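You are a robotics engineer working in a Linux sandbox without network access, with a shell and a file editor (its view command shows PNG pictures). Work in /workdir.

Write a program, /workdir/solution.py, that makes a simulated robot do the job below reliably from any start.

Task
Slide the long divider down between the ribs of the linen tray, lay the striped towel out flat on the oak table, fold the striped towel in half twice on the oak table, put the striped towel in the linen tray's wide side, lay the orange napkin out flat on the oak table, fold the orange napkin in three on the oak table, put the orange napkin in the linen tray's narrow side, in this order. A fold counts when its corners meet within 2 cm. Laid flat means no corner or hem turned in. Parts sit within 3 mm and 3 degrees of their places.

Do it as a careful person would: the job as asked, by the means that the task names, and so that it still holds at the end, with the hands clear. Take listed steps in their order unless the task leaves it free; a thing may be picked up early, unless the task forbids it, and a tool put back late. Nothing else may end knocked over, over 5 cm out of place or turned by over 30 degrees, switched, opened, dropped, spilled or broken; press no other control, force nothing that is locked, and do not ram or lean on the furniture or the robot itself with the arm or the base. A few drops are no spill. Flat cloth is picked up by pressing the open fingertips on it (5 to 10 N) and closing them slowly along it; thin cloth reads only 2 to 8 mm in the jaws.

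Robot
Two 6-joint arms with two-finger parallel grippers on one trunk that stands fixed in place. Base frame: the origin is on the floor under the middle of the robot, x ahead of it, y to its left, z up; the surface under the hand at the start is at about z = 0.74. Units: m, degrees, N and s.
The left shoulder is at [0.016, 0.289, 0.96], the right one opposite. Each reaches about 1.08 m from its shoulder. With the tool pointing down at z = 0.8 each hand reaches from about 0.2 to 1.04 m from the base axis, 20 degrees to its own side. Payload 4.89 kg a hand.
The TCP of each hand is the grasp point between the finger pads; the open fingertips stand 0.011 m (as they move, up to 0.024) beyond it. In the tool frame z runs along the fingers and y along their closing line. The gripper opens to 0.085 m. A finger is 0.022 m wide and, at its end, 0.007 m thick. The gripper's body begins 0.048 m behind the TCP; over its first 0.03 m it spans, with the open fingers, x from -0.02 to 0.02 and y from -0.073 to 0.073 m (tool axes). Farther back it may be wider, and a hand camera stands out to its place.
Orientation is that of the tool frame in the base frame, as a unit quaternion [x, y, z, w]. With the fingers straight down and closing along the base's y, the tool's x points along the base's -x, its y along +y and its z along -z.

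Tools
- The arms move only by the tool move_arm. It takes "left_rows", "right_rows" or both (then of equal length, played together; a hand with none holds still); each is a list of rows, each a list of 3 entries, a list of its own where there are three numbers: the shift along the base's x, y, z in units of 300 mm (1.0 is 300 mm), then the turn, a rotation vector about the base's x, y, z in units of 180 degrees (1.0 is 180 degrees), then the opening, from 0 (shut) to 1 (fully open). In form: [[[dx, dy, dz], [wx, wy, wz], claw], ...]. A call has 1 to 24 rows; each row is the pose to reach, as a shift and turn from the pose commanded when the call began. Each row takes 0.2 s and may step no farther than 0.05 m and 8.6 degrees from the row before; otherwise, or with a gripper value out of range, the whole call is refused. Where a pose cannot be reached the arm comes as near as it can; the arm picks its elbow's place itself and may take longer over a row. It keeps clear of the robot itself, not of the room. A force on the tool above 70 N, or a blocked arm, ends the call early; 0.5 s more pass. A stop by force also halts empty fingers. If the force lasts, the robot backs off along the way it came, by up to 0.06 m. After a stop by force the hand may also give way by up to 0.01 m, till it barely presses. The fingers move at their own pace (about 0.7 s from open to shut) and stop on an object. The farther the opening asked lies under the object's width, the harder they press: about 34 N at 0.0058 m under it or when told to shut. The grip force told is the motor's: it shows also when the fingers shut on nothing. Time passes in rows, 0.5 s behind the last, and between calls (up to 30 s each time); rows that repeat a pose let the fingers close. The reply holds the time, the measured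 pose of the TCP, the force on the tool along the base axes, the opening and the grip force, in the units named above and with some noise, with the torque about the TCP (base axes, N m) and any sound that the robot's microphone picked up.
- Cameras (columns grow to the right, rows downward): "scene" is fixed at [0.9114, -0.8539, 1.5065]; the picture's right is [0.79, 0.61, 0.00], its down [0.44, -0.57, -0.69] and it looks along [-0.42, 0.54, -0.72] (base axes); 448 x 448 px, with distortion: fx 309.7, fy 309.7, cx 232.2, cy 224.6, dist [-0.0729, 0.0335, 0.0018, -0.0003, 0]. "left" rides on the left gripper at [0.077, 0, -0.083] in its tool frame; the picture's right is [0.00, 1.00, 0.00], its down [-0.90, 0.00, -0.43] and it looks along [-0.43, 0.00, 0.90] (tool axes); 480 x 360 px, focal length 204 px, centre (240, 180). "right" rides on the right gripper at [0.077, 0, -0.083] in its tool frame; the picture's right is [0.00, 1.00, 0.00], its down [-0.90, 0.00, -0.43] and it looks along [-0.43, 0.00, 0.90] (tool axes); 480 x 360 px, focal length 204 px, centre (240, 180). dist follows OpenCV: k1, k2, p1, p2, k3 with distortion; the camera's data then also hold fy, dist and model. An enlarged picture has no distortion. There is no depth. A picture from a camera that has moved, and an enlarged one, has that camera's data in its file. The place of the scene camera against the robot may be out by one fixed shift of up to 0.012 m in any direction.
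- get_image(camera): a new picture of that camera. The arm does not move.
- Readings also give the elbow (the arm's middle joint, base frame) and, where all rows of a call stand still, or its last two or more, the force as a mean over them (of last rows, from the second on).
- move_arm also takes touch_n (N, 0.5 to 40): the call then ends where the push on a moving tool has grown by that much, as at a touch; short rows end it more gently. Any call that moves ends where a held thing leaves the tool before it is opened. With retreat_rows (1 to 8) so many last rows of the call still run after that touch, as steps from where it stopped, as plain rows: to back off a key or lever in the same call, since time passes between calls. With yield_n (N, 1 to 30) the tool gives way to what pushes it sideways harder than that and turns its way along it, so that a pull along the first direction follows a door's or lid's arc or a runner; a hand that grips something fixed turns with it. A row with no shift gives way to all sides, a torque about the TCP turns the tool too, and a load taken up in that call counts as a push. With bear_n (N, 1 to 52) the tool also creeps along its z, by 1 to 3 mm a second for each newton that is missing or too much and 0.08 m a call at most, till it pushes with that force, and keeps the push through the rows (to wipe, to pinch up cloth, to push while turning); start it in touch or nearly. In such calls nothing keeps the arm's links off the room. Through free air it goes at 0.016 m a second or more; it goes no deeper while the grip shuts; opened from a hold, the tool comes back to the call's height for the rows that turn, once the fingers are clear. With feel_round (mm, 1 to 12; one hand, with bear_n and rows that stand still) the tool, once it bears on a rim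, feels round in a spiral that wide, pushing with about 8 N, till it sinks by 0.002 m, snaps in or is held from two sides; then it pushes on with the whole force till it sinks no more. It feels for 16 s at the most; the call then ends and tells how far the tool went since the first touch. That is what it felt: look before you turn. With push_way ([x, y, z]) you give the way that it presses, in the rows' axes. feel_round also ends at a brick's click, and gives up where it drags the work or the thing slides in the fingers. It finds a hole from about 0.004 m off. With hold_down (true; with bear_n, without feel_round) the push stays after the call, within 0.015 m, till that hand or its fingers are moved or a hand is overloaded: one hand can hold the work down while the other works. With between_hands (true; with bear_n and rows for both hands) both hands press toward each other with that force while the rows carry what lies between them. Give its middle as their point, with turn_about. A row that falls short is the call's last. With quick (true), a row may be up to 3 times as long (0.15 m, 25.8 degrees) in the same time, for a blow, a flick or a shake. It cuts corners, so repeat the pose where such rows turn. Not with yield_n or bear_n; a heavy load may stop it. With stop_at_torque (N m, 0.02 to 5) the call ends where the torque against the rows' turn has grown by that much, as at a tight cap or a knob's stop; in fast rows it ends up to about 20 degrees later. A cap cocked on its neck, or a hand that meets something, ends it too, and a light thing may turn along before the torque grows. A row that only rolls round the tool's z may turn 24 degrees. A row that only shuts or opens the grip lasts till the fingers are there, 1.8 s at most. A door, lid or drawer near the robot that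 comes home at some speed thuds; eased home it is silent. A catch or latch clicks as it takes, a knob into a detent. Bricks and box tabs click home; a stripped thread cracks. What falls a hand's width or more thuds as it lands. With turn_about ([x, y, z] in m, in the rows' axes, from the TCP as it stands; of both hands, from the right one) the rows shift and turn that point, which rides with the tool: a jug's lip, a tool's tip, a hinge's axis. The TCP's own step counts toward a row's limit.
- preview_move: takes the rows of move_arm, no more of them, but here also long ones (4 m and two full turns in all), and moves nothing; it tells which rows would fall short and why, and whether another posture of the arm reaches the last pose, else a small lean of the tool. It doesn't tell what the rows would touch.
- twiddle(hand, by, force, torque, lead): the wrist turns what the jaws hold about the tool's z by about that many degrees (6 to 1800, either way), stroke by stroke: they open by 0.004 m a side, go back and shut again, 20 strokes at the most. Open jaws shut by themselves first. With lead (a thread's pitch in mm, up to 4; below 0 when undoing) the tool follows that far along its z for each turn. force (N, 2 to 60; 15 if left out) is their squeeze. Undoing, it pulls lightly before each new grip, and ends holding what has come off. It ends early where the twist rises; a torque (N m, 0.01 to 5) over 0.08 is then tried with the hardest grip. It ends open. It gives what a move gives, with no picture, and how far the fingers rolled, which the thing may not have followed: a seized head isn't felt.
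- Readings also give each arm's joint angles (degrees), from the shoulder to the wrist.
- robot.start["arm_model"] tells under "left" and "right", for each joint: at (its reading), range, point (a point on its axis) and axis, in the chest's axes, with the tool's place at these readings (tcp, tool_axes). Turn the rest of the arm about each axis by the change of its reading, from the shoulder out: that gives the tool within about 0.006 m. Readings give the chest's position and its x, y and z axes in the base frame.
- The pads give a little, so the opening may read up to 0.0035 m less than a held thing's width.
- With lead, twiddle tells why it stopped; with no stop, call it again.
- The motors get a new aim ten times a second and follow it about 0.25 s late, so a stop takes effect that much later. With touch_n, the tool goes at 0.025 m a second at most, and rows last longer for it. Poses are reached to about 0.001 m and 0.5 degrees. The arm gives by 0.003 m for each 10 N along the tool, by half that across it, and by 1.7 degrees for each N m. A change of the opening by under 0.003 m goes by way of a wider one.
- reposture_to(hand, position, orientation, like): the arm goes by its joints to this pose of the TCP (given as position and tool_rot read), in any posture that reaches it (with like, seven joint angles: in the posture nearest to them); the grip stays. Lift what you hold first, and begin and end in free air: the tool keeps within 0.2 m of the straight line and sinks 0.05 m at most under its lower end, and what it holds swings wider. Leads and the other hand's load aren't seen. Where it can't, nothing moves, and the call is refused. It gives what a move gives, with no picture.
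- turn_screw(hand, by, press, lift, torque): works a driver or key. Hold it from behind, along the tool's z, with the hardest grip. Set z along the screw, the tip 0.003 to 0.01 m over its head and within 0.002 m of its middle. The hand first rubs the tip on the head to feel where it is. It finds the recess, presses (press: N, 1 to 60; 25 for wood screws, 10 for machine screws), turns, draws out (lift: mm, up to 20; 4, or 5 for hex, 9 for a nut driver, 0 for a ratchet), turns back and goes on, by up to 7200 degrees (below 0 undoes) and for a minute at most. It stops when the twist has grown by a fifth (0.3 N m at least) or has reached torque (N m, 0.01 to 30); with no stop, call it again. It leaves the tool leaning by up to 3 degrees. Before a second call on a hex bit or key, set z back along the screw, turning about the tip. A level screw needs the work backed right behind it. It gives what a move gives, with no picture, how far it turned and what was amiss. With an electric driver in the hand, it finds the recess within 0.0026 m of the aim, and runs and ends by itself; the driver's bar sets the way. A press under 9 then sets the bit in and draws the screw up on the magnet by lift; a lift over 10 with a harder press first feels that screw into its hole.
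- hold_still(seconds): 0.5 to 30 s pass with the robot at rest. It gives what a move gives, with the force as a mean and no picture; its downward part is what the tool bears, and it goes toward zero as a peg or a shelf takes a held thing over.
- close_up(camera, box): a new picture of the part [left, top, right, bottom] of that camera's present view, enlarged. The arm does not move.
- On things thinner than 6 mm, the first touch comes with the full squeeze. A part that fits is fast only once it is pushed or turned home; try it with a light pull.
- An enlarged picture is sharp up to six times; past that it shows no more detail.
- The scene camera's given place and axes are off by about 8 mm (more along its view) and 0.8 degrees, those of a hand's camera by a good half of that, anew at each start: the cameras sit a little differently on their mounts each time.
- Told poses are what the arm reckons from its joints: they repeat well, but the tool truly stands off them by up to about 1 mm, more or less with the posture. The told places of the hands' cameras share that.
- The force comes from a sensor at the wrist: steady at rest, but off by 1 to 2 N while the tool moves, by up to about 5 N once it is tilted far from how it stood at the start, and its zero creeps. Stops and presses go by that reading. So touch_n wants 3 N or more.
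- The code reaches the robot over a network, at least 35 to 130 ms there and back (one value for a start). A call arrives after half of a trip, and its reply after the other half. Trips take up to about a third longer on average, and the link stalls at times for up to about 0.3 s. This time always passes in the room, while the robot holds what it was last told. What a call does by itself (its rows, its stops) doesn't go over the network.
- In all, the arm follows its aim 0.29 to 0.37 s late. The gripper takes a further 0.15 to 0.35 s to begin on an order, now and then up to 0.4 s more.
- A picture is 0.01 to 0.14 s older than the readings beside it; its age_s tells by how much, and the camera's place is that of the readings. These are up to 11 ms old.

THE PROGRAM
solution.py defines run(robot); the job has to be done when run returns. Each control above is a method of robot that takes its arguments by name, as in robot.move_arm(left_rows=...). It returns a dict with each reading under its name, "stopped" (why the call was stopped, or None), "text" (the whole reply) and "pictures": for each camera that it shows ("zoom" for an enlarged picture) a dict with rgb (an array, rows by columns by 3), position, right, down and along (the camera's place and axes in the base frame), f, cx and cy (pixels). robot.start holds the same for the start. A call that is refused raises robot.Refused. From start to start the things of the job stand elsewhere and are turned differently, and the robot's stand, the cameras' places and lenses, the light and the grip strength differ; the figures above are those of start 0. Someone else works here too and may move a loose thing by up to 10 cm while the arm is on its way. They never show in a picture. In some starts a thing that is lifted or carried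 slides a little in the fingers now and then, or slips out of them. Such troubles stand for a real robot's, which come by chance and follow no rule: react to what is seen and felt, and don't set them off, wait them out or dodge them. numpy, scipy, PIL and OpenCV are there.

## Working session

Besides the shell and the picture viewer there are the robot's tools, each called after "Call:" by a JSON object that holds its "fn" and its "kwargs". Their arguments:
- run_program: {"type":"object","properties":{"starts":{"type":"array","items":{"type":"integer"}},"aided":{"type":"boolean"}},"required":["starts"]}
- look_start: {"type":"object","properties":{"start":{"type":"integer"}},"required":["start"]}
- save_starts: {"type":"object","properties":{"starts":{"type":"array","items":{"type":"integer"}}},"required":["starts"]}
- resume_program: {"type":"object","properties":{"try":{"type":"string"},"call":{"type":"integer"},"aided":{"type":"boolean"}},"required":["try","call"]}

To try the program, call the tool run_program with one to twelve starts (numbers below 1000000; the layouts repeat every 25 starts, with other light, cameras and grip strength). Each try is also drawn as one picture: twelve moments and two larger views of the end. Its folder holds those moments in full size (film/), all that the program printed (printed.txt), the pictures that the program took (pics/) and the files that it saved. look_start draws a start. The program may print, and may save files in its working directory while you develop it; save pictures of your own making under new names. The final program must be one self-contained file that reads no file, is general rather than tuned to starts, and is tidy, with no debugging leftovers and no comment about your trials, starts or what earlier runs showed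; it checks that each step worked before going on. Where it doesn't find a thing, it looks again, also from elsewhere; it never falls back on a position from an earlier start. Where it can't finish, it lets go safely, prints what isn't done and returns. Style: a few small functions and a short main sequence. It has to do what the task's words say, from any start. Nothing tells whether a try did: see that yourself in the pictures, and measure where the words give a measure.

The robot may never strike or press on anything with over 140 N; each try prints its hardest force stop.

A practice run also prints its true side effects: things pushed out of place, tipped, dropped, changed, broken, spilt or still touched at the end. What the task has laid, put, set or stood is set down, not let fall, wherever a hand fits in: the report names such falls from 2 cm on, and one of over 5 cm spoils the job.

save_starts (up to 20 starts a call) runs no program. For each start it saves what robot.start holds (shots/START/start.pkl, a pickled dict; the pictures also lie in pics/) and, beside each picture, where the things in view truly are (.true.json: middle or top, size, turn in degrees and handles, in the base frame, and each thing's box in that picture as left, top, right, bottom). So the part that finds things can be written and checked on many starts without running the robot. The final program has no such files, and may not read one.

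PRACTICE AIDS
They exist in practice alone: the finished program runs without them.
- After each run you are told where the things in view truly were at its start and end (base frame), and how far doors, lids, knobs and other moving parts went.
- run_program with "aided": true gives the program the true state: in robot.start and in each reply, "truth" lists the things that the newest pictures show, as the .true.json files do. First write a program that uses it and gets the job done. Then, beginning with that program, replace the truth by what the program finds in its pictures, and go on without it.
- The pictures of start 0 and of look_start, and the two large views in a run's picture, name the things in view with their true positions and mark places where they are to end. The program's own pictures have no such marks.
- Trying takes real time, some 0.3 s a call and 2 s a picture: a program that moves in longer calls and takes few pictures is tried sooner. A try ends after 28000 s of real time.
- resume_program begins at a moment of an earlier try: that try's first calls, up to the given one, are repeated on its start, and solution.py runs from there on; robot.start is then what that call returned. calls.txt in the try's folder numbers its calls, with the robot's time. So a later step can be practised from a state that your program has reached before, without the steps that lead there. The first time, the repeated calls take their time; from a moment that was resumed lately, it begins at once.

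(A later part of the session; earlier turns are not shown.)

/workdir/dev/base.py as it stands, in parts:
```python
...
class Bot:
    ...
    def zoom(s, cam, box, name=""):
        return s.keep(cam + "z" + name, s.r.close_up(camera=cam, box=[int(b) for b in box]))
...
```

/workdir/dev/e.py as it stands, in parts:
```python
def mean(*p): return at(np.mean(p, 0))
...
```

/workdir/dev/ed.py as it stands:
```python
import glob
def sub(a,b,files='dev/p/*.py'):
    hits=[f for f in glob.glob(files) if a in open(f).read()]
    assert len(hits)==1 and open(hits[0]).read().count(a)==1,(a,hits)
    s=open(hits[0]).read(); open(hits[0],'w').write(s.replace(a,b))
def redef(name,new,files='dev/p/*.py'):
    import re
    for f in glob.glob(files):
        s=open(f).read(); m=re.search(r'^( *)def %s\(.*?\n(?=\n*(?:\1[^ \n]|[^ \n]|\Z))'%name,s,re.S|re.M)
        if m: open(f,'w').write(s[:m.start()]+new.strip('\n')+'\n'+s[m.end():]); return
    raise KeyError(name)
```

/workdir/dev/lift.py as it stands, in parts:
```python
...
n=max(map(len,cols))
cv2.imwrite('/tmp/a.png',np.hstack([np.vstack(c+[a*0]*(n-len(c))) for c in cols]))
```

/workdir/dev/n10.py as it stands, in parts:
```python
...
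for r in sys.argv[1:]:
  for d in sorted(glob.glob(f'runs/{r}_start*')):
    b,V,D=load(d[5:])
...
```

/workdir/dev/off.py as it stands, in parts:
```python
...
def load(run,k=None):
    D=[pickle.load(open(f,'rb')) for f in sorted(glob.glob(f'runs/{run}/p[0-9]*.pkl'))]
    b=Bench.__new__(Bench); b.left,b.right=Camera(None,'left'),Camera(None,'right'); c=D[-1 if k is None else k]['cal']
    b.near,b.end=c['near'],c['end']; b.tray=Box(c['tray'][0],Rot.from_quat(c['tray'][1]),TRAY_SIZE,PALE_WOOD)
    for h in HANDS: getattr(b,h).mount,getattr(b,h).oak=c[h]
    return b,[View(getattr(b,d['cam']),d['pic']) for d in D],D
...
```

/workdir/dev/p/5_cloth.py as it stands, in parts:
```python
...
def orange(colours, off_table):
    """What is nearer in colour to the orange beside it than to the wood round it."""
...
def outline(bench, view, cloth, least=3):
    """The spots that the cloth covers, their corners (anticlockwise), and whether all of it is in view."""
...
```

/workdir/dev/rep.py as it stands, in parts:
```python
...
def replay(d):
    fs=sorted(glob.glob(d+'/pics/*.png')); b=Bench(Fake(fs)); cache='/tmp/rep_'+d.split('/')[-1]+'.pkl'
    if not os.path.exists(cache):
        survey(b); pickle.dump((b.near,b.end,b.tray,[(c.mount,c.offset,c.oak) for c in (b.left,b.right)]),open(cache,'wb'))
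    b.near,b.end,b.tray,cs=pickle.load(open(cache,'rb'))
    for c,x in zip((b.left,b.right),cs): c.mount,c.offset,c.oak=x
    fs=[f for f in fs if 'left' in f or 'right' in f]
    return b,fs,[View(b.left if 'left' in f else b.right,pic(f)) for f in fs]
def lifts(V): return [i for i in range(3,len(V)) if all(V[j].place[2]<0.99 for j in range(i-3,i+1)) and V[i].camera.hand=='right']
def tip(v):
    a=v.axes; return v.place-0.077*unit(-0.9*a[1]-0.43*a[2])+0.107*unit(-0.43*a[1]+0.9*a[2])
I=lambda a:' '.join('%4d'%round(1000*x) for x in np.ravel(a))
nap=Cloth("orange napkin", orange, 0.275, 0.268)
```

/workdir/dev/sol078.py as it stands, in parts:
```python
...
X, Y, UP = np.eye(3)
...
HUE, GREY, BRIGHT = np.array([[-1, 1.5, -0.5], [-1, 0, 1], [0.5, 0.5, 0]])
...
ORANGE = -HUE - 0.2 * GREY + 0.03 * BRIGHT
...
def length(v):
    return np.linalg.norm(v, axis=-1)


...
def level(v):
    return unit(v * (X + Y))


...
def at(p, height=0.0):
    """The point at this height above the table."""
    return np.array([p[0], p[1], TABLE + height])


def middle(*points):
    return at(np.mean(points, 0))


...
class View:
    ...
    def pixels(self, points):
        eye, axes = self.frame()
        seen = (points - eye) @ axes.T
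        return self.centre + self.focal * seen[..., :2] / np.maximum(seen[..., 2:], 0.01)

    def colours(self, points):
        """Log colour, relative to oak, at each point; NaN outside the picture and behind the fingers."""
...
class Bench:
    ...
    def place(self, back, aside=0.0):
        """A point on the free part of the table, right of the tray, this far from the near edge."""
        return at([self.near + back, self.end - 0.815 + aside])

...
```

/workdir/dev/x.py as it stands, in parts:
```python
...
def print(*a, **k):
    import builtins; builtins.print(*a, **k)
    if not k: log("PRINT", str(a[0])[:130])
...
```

```bash
cd /workdir; python3 - <<'E'
import pickle,glob,numpy as np
from scipy.spatial.transform import Rotation as Rot
np.set_printoptions(precision=1,suppress=True,linewidth=200)
L={70:0,71:-.7,72:0,73:-3,74:-1,75:0,76:-3,77:-3.3,78:0,79:-1,80:-1,81:-2,61:2,63:2.3,64:-2,65:1.7,67:-.5,69:.3}
R={70:-3,71:-1,72:-1,73:-1,74:0,75:-1,76:-1,77:-1,78:-2,79:1,80:0,81:-1,61:2.6,63:-1,64:-1,65:0,67:-1,69:-1}
for n in L:
    s=pickle.load(open(f'shots/{n}/start.pkl','rb')); out=[]
    for h in ('left','right'):
        r=Rot.from_quat(s[h+'_tool_rot']); p=s['pictures'][h]
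        out+=[(np.array(p['position'])-s[h+'_position']-r.apply([.077,0,-.083]))*1000, np.degrees((r*Rot.from_quat([0,1,0,0]).inv()).as_rotvec())]
    print(n,L[n],*out[:2],'|',R[n],*out[2:])
E
for s in 50 52 57 62; do grep -h drift runs/076_start$s/log.txt | awk '{print $1,substr($3,1,1),$4}' | awk 'NR%3==0' | tr '\n' ' '; echo; done
```

```text
70 0 [ 1.1 -0.4  0.3] [ 0.  -0.1  0. ] | -3 [0.3 1.1 0.3] [0. 0. 0.]
71 -0.7 [-0.  -1.2  0.1] [-0.1  0.  -0.1] | -1 [1.2 0.1 0.6] [-0.1 -0.1  0.1]
72 0 [ 0.8  1.1 -0.1] [0. 0. 0.] | -1 [-0.5  0.3  0.3] [0.  0.1 0. ]
73 -3 [ 0.7  0.7 -0.1] [0. 0. 0.] | -1 [-0.8  0.4  0.2] [0. 0. 0.]
74 -1 [-0.9 -0.2 -0.1] [0.  0.  0.1] | 0 [ 0.4 -0.6  0.4] [0.  0.1 0. ]
75 0 [ 1.2 -0.3  0.1] [-0.1  0.1  0.1] | -1 [0.1 0.6 0.5] [ 0.   0.  -0.1]
76 -3 [-1.5  0.8  0.2] [0. 0. 0.] | -1 [-0.2 -0.9  0.5] [0.  0.  0.1]
77 -3.3 [-1.7  0.2 -0.2] [0.  0.1 0. ] | -1 [-0.  -1.4  0.5] [ 0.   0.  -0.1]
78 0 [1.  1.3 0.2] [-0.1 -0.1 -0.1] | -2 [-0.9  0.4  0.5] [ 0.   0.1 -0.1]
79 -1 [ 0.8 -1.4  0.1] [0. 0. 0.] | 1 [0.9 0.4 0.5] [0. 0. 0.]
80 -1 [-2.6  0.1 -0.4] [0. 0. 0.] | 0 [ 0.3 -1.1  0.6] [0. 0. 0.]
81 -2 [ 0.5 -1.3  0.1] [0. 0. 0.] | -1 [1.  0.2 0.5] [0. 0. 0.]
61 2 [ 1.1 -0.4  0.1] [0. 0. 0.] | 2.6 [0.2 1.1 0.4] [0. 0. 0.]
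63 2.3 [0.4 1.5 0.1] [0. 0. 0.] | -1 [-1.   0.   0.5] [0. 0. 0.]
64 -2 [-0.3 -1.  -0.1] [0. 0. 0.] | -1 [1.1 0.  0.4] [0. 0. 0.]
65 1.7 [ 1.2 -0.7 -0.1] [0.  0.1 0.1] | 0 [0.5 0.9 0.4] [ 0.   0.  -0.1]
67 -0.5 [0.7 1.3 0.3] [ 0.  -0.1  0. ] | -1 [-0.7  0.6  0.5] [-0.1 -0.1  0. ]
69 0.3 [1.2 1.1 0.5] [0. 0. 0.] | -1 [ 0.4  0.8 -1.6] [0.  0.  0.1]
115 l [-1.4,-0.3,-2.5] 187 l [0.9,0.1,0.7] 289 r [-1.7,0.2,1.1] 436 l [-0.5,0.4,-0.8] 591 r [0.9,0.5,-0.5] 674 r [-1.4,0.5,-0.9] 783 l [0.1,-0.9,-0.1] 
123 r [0.2,0.4,-0.7] 184 r [0.7,0.7,0.3] 252 r [0.8,-0.2,-0.2] 346 l [0.0,-0.9,-0.4] 470 l [-0.7,-1.3,-0.2] 514 r [-0.9,-0.5,-2.1] 631 r [-0.9,0.2,-2.7] 
170 r [-0.5,-0.1,-2.0] 296 l [-1.3,-2.5,0.2] 439 l [0.3,-0.5,-0.7] 527 r [-0.9,-0.2,-0.0] 644 r [-0.2,-1.1,-0.3] 
74 r [-0.2,-0.7,0.5] 224 r [-0.4,0.6,0.4] 321 l [-0.2,-0.7,-0.5] 463 r [-2.0,-0.1,-0.8] 560 r [0.4,-0.7,0.4] 710 r [-1.1,0.3,-1.2] 839 l [-0.6,-1.8,1.7] 
```

```bash
cd /workdir; cat > dev/n11.py <<'E'
exec(open('/workdir/dev/rep.py').read())
b,fs,V=replay('runs/078_start71'); ims=[]
for i in range(2,len(V)):
    if V[i].place[2]<0.99 and int(fs[i].split('/')[-1][:3])>380:
        sp,c,_=outline(b,V[i],nap); a=cv2.imread(fs[i])
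        if sp is not None:
            for q in V[i].pixels(sp[::7]): cv2.circle(a,tuple(q.astype(int)),0,(255,0,0),-1)
            for q in V[i].pixels(c): cv2.circle(a,tuple(q.astype(int)),3,(255,255,0),-1)
        cv2.putText(a,fs[i].split('/')[-1],(5,20),0,.7,(0,0,0),2); ims.append(a)
ims=ims[:12]
while len(ims)%4: ims.append(a*0)
cv2.imwrite('/tmp/a.png',np.vstack([np.hstack(ims[i:i+4]) for i in range(0,len(ims),4)]))
E
python3 dev/n11.py
```

```text
(no output)
```

View /tmp/a.png

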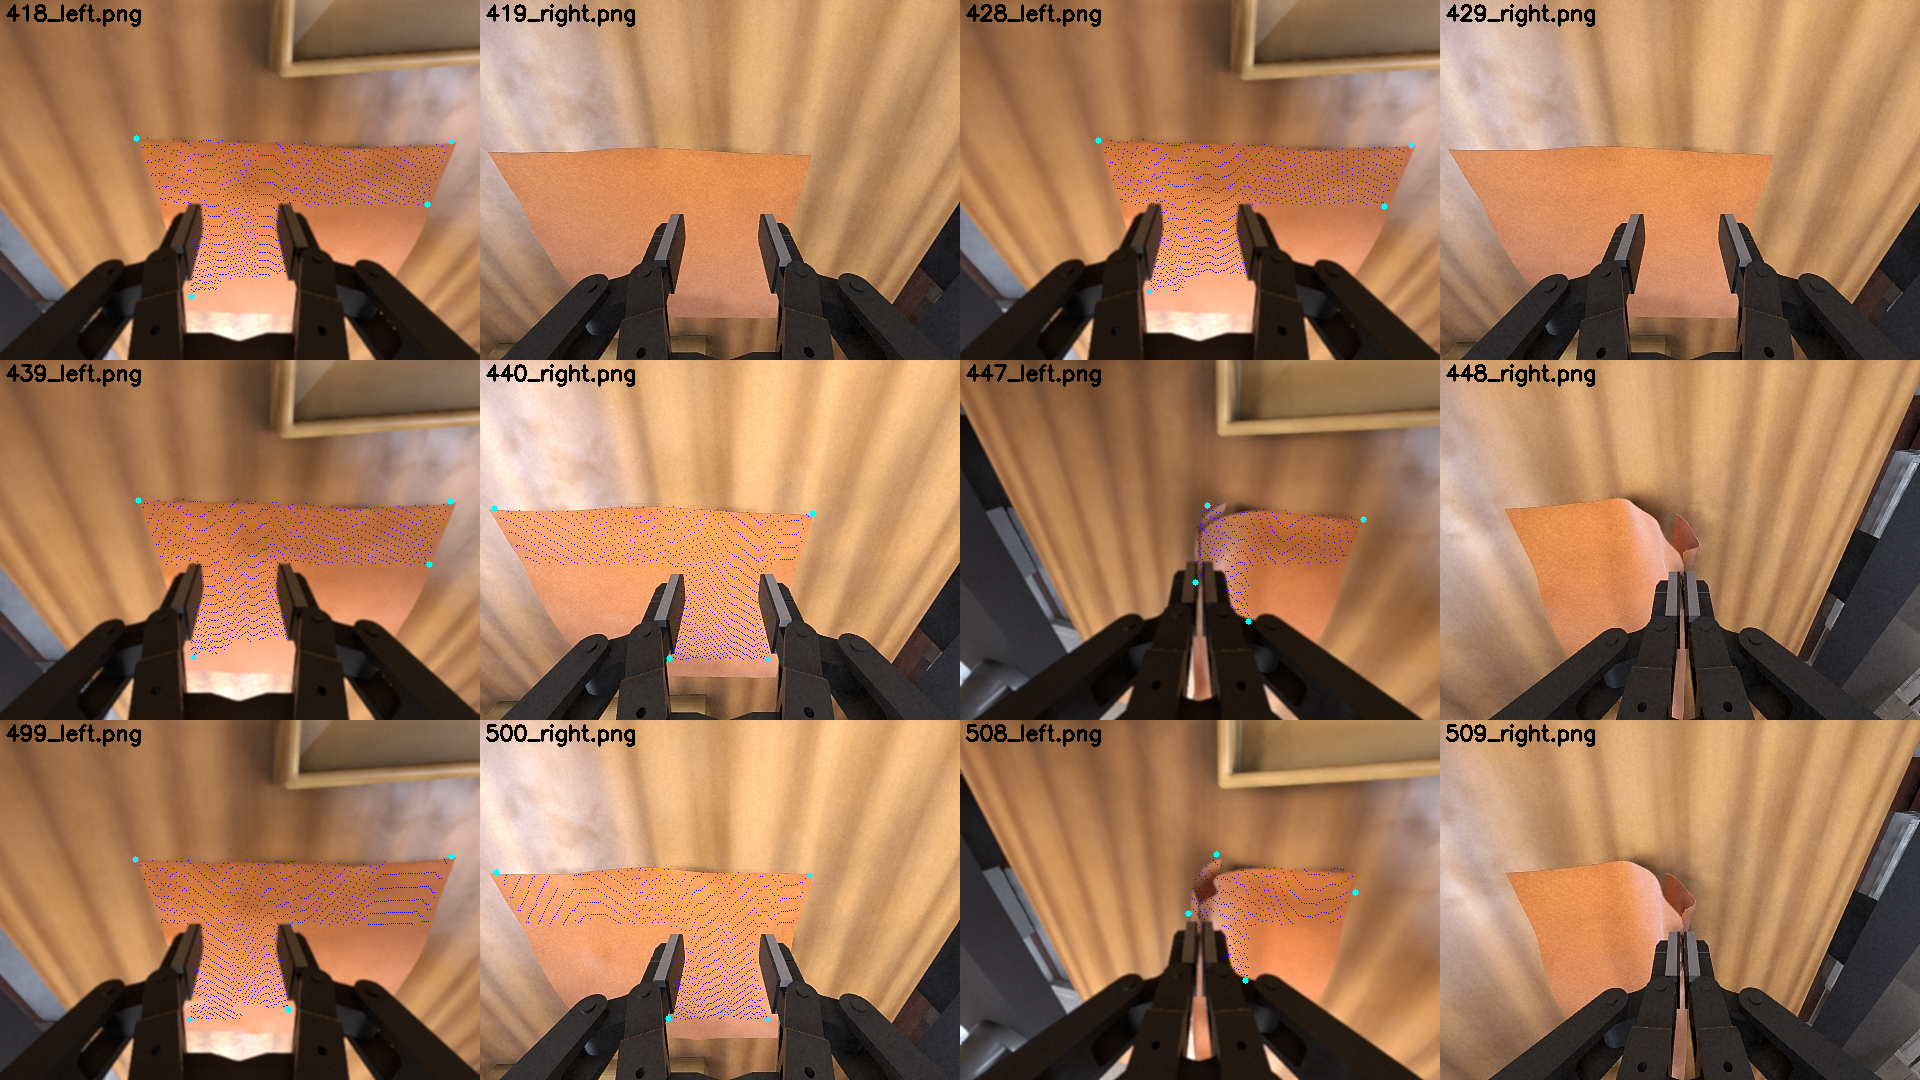

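```bash
cd /workdir; python3 - <<'E'
exec(open('/workdir/dev/rep.py').read())
b,fs,V=replay('runs/078_start71'); ims=[]
def spy(colours,off):
    floor = off & (colours @ (GREY - BRIGHT / 2) > 0.1)
    shade = cv2.GaussianBlur(colours @ ORANGE * ~floor, (3, 3), 1)
    print(cv2.blur(np.nan_to_num(shade), (21, 21)).max(), np.nanpercentile(shade,[10,50,90]))
    a=cv2.applyColorMap(np.uint8(np.clip(np.nan_to_num(shade,nan=-1)*700+70,0,255)),cv2.COLORMAP_JET); p=orange(colours,off)
    cv2.drawContours(a,cv2.findContours(np.uint8(p),0,1)[0],-1,(255,255,255),1); ims.append(a[:,:400]); return p
nap.pattern=spy
for i,f in enumerate(fs):
    if f[-13:-10] in ('419','440','448','509'): outline(b,V[i],nap)
cv2.imwrite('/tmp/a.png',np.hstack(ims))
E
```

```text
0.08713843162341284 [-0.12564411 -0.06381785  0.08678484]
0.09651587021257506 [-0.12131184 -0.05117016  0.08490763]
0.1413122755597085 [-0.20053635 -0.07928702  0.04371149]
0.14971017179949256 [-0.2016733  -0.07937883  0.04385525]
```

View /tmp/a.png

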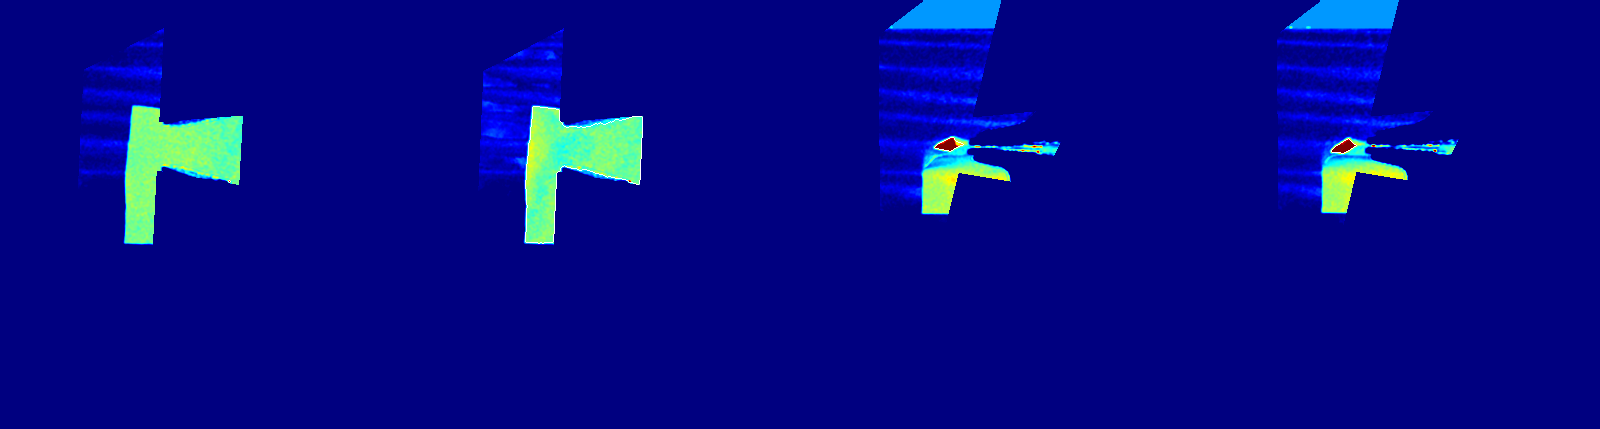

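```bash
cd /workdir; python3 - <<'E'
exec(open('dev/ed.py').read())
sub("""    shade = cv2.GaussianBlur(colours @ ORANGE * ~floor, (3, 3), 1)
""","""    cast = np.clip(np.nanmedian(colours @ ORANGE), -0.07, 0)
    shade = cv2.GaussianBlur((colours @ ORANGE - cast) * ~floor, (3, 3), 1)
""")
E
cat > dev/n12.py <<'E'
exec(open('/workdir/dev/rep.py').read())
import sol078
from multiprocessing import Pool
old=replace(nap,pattern=sol078.orange); S=[]
def spy(c,o):
    p=orange(c,o); s=c@ORANGE; S.append((np.nanmedian(s),np.nanmedian(s[p]) if p.any() else 0)); return p
nap.pattern=spy
def one(d):
    b,fs,V=replay(d); out=[]; C=[]
    z=[int(f.split('/')[-1][:3]) for f in sorted(glob.glob(d+'/pics/*zoom.png'))]; t0=max(x for x in z if x<z[-1]-30)
    for f,v in zip(fs,V):
        if int(f.split('/')[-1][:3])<t0+50: continue
        least=3 if v.place[2]<0.99 else 8
        a,n=outline(b,v,old,least),outline(b,v,nap,least); C.append((least,*S[-1]))
        if (a[0] is None)!=(n[0] is None) or a[0] is not None and (a[2]!=n[2] or length(a[1][:,None]-n[1]).min(0).max()>(0.005 if least==8 else 0.02)): out.append(f"{f[-13:-4]} {least} {a[0] is not None and len(a[0])} {n[0] is not None and len(n[0])}")
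    C=np.array(C)
    return f"{d[5:]} far cast {I([C[C[:,0]==8,1].min(),C[C[:,0]==8,1].max(),C[C[:,0]==8,2].min()])} close {I([C[C[:,0]==3,1].min(),C[C[:,0]==3,1].max(),C[C[:,0]==3,2].min()])} {out}"
print('\n'.join(Pool(2).map(one,sorted(sum([glob.glob(f'runs/{r}_start*') for r in sys.argv[1:]],[])))))
E
time python3 dev/n12.py 078 071
```

```text
071_start50 far cast  -22   -3   71 close  -36   18  132 ['411_right 8 False 3513']
071_start51 far cast  -27    4  169 close  -15   30  146 []
071_start52 far cast  -42   -8    0 close -313  -78    0 ['/212_left 8 False 4402']
071_start53 far cast  -26   10    0 close   11   41  188 []
071_start54 far cast  -13   21    0 close  -33   31  150 []
071_start55 far cast  -28    7    0 close  -40    4  151 []
071_start56 far cast  -21   13   27 close  -29   31  120 ['379_right 8 3949 False']
071_start57 far cast  -31    8    0 close  -27   10  147 []
071_start58 far cast  -44    4    0 close  -51    5  114 ['363_right 3 2942 2956']
071_start59 far cast  -36   23  156 close  -59    6  142 []
071_start60 far cast  -25    1   15 close  -14   25  164 ['389_right 8 2976 27630']
071_start61 far cast  -44   -3   19 close  -56    2  120 ['355_right 8 15289 15367', '388_right 8 3069 20023']
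078_start70 far cast  -27    9   17 close  -22   16  123 ['409_right 8 3728 27237']
078_start71 far cast  -57   26   69 close  -86    4   76 ['419_right 3 False 8719', '429_right 3 False 8816', '448_right 3 False 3267', '509_right 3 False 3000', '550_right 3 5300 8683']
078_start72 far cast  -36   -4   45 close  -44   14  106 ['412_right 8 3513 14465', '/457_left 8 6427 6507']
078_start73 far cast  -43    8   57 close  -57    4  126 []
078_start74 far cast  -27    3   24 close  -25    8  142 ['508_right 8 False 16474']
078_start75 far cast  -16    9   28 close  -34   18  164 ['415_right 8 False 45304']
078_start76 far cast  -31   -5   81 close  -31   23  137 ['350_right 8 15276 15311', '383_right 8 3897 3972']
078_start77 far cast  -40   15   73 close  -58  -14  119 ['378_right 3 1740 2106', '396_right 8 11720 11728', '464_right 8 13969 13955']
078_start78 far cast  -22    3   17 close  -15   41  139 ['384_right 8 3953 9499']
078_start79 far cast  -41   39    0 close  -58   43  122 []
078_start80 far cast  -40   -3   22 close  -54   -9  121 ['434_right 8 3732 5912']
078_start81 far cast  -13   33    0 close  -42   31  151 []
real	0m51.787s
user	1m27.903s
sys	0m7.842s
```

```bash
cd /workdir; python3 - <<'E'
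exec(open('dev/ed.py').read())
sub("np.nanmedian(colours @ ORANGE), -0.07, 0)","np.nanmedian(colours @ ORANGE) + 0.015, -0.07, 0)")
E
python3 dev/top.py 079,077 f3 61 75 76 77 78 29 54 63 64 65 67; for s in 61 75 76 77 78; do grep -E ' hem | F3|fold_in_three H' runs/079_start$s/log.txt | tail -3; done; grep -hE ' hem ' runs/077_start*/log.txt | paste - -
```

```text
 964 hem [5,-1] [2,-1] flap[17,21] 
 964 hem [5,4] [0,-1] flap[17,21] 
 976 DONE fold_in_three H[88,99]lat[1,-1]in[4,0,5,4]
1151 hem [-7,6] [3,0] flap[21,23] 
1151 hem [11,-1] [1,-4] flap[22,23] 
1164 DONE fold_in_three H[83,101]lat[3,3]in[2,1,3,4]
 718 hem [1,1] [0,1] flap[20,18] 
 718 hem [5,-4] [-3,-1] flap[20,19] 
 732 DONE fold_in_three H[86,109]lat[8,13]in[10,0,0,0]
 390 hem [-3,-3] [-2,0] flap[23,1] 
 390 hem [-17,-5] [-5,-1] flap[23,1] PRINT uneven
 403 DONE fold_in_three H[83,115]lat[20,20]in[6,0,-2,-3]
 386 hem [-1,1] [2,-1] flap[20,14] 
 386 hem [-7,1] [-1,-1] flap[20,15] 
 398 DONE fold_in_three H[83,92]lat[2,2]in[4,4,0,5]
 568 hem [5,-4] [3,-4] flap[19,18] 	 568 hem [-1,-2] [0,-3] flap[19,18] 
 554 hem [3,1] [1,1] flap[19,18] 	 554 hem [1,-2] [-2,-2] flap[19,18] 
 573 hem [1,-1] [2,-4] flap[19,17] 	 573 hem [-3,2] [-3,-2] flap[20,17] 
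 592 hem [5,-2] [3,-3] flap[23,20] 	 592 hem [1,0] [0,-2] flap[22,20] 
 555 hem [1,3] [0,2] flap[19,21] 	 555 hem [-1,3] [-1,3] flap[20,21] 
 543 hem [-1,4] [0,-1] flap[18,19] 	 543 hem [-5,0] [-1,-3] flap[18,19] 
 564 hem [1,0] [3,-1] flap[19,17] 	 564 hem [-5,0] [-1,-2] flap[20,17] 
 588 hem [1,-1] [3,-1] flap[19,18] 	 588 hem [-5,-1] [-2,-3] flap[19,18] 
 640 hem [1,1] [-1,3] flap[21,19] 	 640 hem [-3,2] [2,1] flap[21,19] 
```

View /tmp/f3.png

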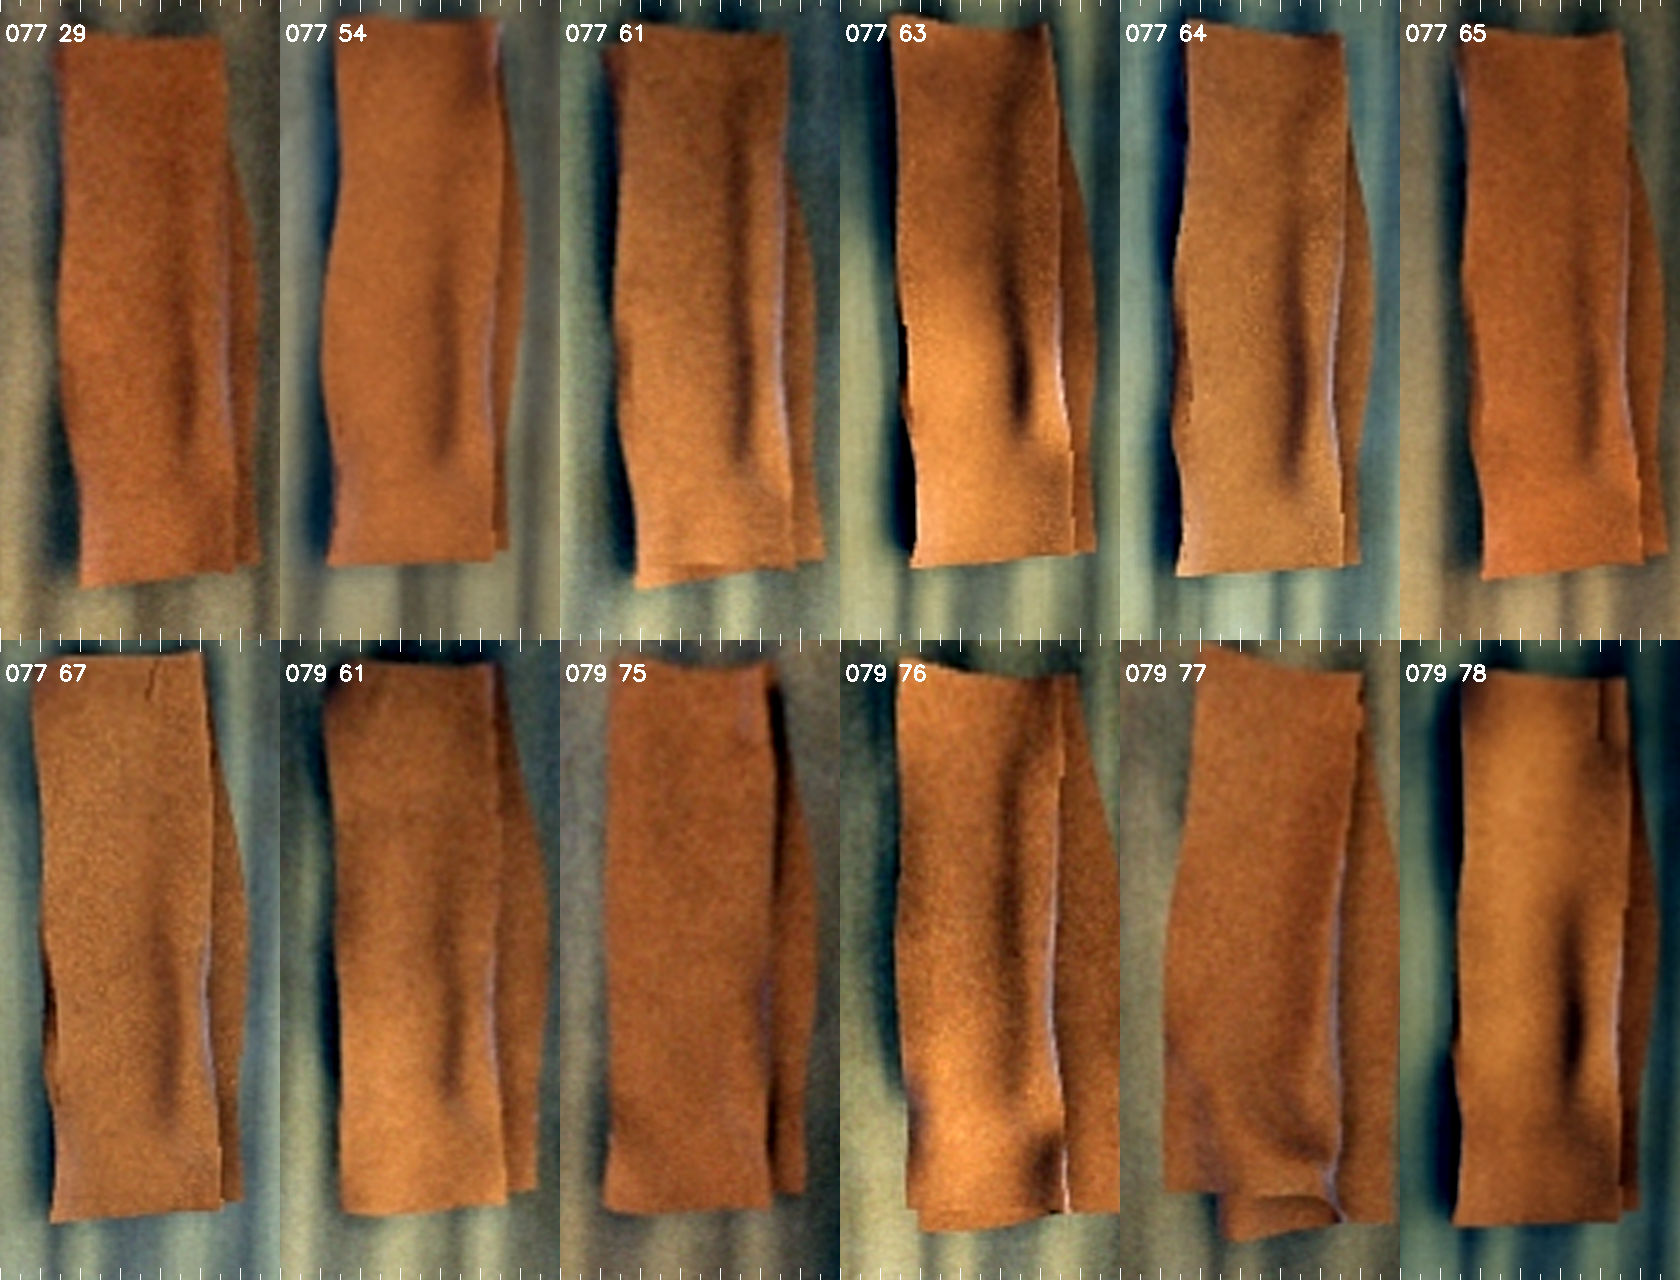

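```bash
cd /workdir; cat > dev/n13.py <<'E'
exec(open('/workdir/dev/rep.py').read())
from multiprocessing import Pool
def one(d):
    b,fs,V=replay(d); out=[]
    for i in lifts(V):
        if V[i-4].place[2]<1: continue
        nap.spots,nap.corners,_=outline(b,V[i-4],nap,8); r,l,_,_=nap.side(-X); inward=level(r-l); ahead=np.cross(UP,inward); row=''
        nap.corners += inward * 0.003 - ahead * (0.275/3-0.022 - 0.014)
        for view,expected in zip(V[i-1:i+1],nap.side(X)[:2]):
            outward=level(expected - middle(*nap.corners)); spots = outline(b, view, nap)[0]
            if spots is None: row+=' none'; continue
            seen = spots[np.argmax(spots @ outward)] + outward * 0.003; t=at(tip(view))
            side = np.linspace(t, seen - outward * 0.025, 30)[:21]; col=view.colours(side)
            light = (col @ BRIGHT).reshape(-1, 3).mean(1); o=(col@ORANGE).reshape(-1,3).mean(1)
            out_=inward*np.sign(inward@outward); f=[]
            for sh in (0.008,0.016):
                side = np.linspace(t+out_*sh+ahead*0.012, seen - outward * 0.025, 30)[:21]; li=(view.colours(side) @ BRIGHT).reshape(-1, 3).mean(1); f.append(li.min()-li[-1])
            row+=f" | d {I((seen-expected)[:2])} light {I([light.min()-light[-1],*f])} or {I(o.min()-o[-1])}"
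        out.append(d[5:].replace('start','')+row)
    return '\n'.join(out)
print('\n'.join(filter(None,Pool(2).map(one,sorted(sum([glob.glob(f'runs/{r}_start*') for r in sys.argv[1:]],[]))))))
E
time python3 dev/n13.py 076 077 078 079
```

```text
076_50 | d    5    2 light    0 -1091 -643 or  -47 | d    7    3 light  -39  -32  -58 or  -25
076_52 | d    9    5 light -1233 -1061 -805 or -113 | d    3    4 light  -14  -19  -37 or  -70
076_52 | d    9    0 light -505 -776 -691 or  -97 | d   -1   -3 light  -30  -14   -4 or  -52
076_54 | d    9    3 light  -13    0 -283 or  -85 | d   -3    0 light -129 -111 -137 or  -54
076_55 | d    5    2 light -234 -223 -492 or  -61 | d    1   -1 light -264 -263 -414 or  -81
076_57 | d    5    0 light -707 -880 -276 or -101 | d    3   -3 light -1061 -991 -987 or -170
076_57 | d    5    1 light  -70 -380 -781 or  -40 | d    1   -4 light  -36  -72  -68 or  -61
076_59 | d    1    3 light -189  -31 -481 or  -37 | d    5    4 light -136 -163 -175 or -115
076_61 | d  -23    3 light -456 -370 -378 or -214 | d   -1   16 light  -18  -42 -545 or  -79
076_61 | d   -7    8 light -447 -781 -438 or  -27 | d   -1    1 light  -41  -29  -20 or  -83
076_61 | d  -15   10 light -1242 -552 -329 or   -6 | d   -7    3 light  -12   -9   -4 or  -45
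076_61 | d    1    1 light -236 -619 -768 or  -27 | d   -3   -2 light   -2  -12  -20 or  -95
076_62 | d    3  -16 light -338 -819 -526 or -113 | d  -35  -18 light -573 -427 -627 or -136
076_62 | d    5  -15 light -227 -763 -448 or  -58 | d  -37  -16 light -491    0 -377 or -185
076_62 | d    1    5 light   -4    0 -848 or  -61 | d   -1    0 light  -11    0   -1 or  -92
076_63 | d    7   -1 light  -44 -877 -670 or  -19 | d   -1    0 light -580  -23    0 or -123
076_64 | d   17  -25 light -1226 -895 -483 or  -92 | d  -37  -24 light -757    0   -1 or -104
076_64 | d   -7    4 light -668 -546  -10 or -151 | d   -5    6 light -621  -75 -228 or  -89
076_64 | d    3   -1 light  -74    0 -604 or   -3 | d   -5   -1 light  -94  -89  -85 or  -35
076_65 | d    5  -13 light -191 -722 -370 or -131 | d  -31  -16 light -770 -782 -818 or -210
076_65 | d   -3    1 light  -34  -33 -485 or    0 | d   -7    0 light  -24  -36  -36 or -117
076_66 | d    3    0 light -100  -47 -717 or  -26 | d   -1    1 light  -83  -89  -96 or  -28
077_29 | d    5   -4 light    0    0 -289 or  -30 | d   -1   -2 light  -63  -65  -43 or -115
077_33 | d    3    1 light    0 -188 -709 or  -45 | d    1   -2 light    0   -5  -15 or -242
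077_54 | d    1   -1 light  -41    0 -325 or   -5 | d   -3    2 light -118 -125 -120 or  -78
077_61 | d    5   -2 light  -20 -595 -644 or   -4 | d    1    0 light  -35  -13 -162 or  -94
077_63 | d    1    3 light  -28 -790 -583 or  -25 | d   -1    3 light  -26  -11   -5 or -120
077_64 | d   -1    4 light  -35   -6 -867 or  -12 | d   -5    0 light  -41  -27  -63 or  -13
077_65 | d    1    0 light  -35 -267 -549 or    0 | d   -5    0 light  -38  -41  -60 or  -94
077_67 | d    1   -1 light  -93 -714 -402 or  -56 | d   -5   -1 light  -85 -101 -130 or  -39
077_69 | d    1    1 light    0 -136 -569 or  -81 | d   -3    2 light    0    0    0 or -134
078_70 | d    3   -3 light  -37    0 -353 or -302 | d   -7   -4 light  -29  -11  -25 or -184
078_71 | d    3   -3 light  -47  -12 -687 or  -47 | d   -7   -2 light  -22  -46  -51 or  -99
078_71 | d   -1    1 light  -77  -30 -781 or  -28 | d   -9   -3 light  -53  -47  -72 or  -94
078_71 | d   -3    1 light  -71  -23 -634 or  -24 | d   -9    0 light  -46  -33  -55 or  -99
078_72 | d   -1    4 light  -21  -56 -467 or  -54 | d    1    5 light  -33   -7  -11 or  -95
078_73 | d   -3    4 light  -90  -41 -560 or  -27 | d   -1    1 light  -83  -81  -77 or -131
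078_74 | d   -1   -1 light    0 -647 -797 or  -41 | d   -5   -1 light  -28  -34  -37 or  -91
078_75 | d   -1    3 light -392 -330 -643 or   -4 | d    1    0 light -385 -370 -350 or  -79
078_76 | d   -1    4 light   -6    0 -750 or  -58 | d   -5    1 light    0  -15   -9 or -104
078_77 | d   -7    3 light  -91 -110 -449 or  -26 | d    1    4 light -868 -546 -836 or -143
078_77 | d  -11    7 light  -97  -51 -499 or  -43 | d   -5    2 light -811 -122 -265 or -174
078_77 | d  -11   -4 light  -78 -489 -353 or  -40 | d  -17   -2 light -156 -141  -92 or -122
078_78 | d   -1    1 light   -4  -90 -741 or  -41 | d   -5    1 light  -12  -21  -30 or  -54
078_79 | d    5   -2 light   -4    0 -465 or  -21 | d   -5   -3 light  -56  -71  -84 or -121
078_80 | d   -3    5 light  -21 -878 -659 or   -5 | d    1    2 light  -71  -82  -86 or   -7
078_81 | d   -3    1 light  -93    0 -455 or  -27 | d   -9    0 light -210 -242 -243 or -119
079_61 | d    1    0 light    0 -1211 -878 or   -9 | d    1    4 light   -5   -9   -3 or  -69
079_61 | d    1    1 light  -34 -1026 -706 or  -16 | d    5    4 light    0   -8  -35 or  -16
079_61 | d   -1    0 light   -5 -1053 -714 or   -9 | d   -1    2 light  -21  -18   -4 or  -36
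079_61 | d    5   -1 light  -30 -1079 -668 or  -24 | d    5    4 light  -22  -16  -13 or  -75
079_71 | d   -1    3 light   -2    0 -827 or  -10 | d   -3    3 light   -8    0  -21 or  -97
079_75 | d   -1    1 light -340 -294 -837 or    0 | d   15    2 light -311 -313 -322 or  -58
079_75 | d   -3    3 light -363 -350 -763 or   -5 | d   11   -4 light -330 -359 -342 or    0
079_75 | d   -5  -17 light -173 -217 -295 or   -8 | d  -17  -17 light -269    0  -22 or -111
079_75 | d   -7    6 light -388 -370 -579 or    0 | d   11   -1 light -346 -366 -327 or    0
079_76 | d    3    6 light    0    0 -684 or  -81 | d    5    4 light  -10   -3  -13 or -103
079_76 | d   -3    5 light    0 -480 -1055 or  -37 | d    1   -3 light    0    0   -7 or  -80
079_76 | d    3  -11 light    0 -107 -941 or  -74 | d  -21   -9 light -671 -458 -672 or -199
079_76 | d    1    1 light    0 -1047 -976 or  -30 | d    5   -4 light    0   -2    0 or -121
079_77 | d   -7    0 light -104  -57 -519 or  -17 | d  -11   -5 light -855 -106 -207 or -205
079_77 | d   -7    1 light  -77  -42 -464 or  -27 | d   -9    3 light -331  -64 -298 or -208
079_77 | d   -3    2 light  -83  -34 -750 or  -27 | d   -5    4 light -806 -406 -1006 or -127
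079_77 | d   -3   -3 light  -51 -458 -502 or  -35 | d  -17   -5 light -836  -85  -48 or -168
079_78 | d    1    1 light    0 -736 -378 or  -39 | d   -5   -2 light  -16    0   -2 or  -92
079_78 | d   -1    1 light    0 -1035 -729 or  -40 | d   -5    0 light  -17  -14  -21 or  -52
079_78 | d   -3  -16 light    0 -358 -191 or  -59 | d  -33  -16 light -712    0    0 or  -99
079_78 | d   -1    1 light    0 -310 -628 or  -19 | d   -7    1 light  -16  -20  -18 or  -72
real	0m53.693s
user	1m29.984s
sys	0m6.144s
```

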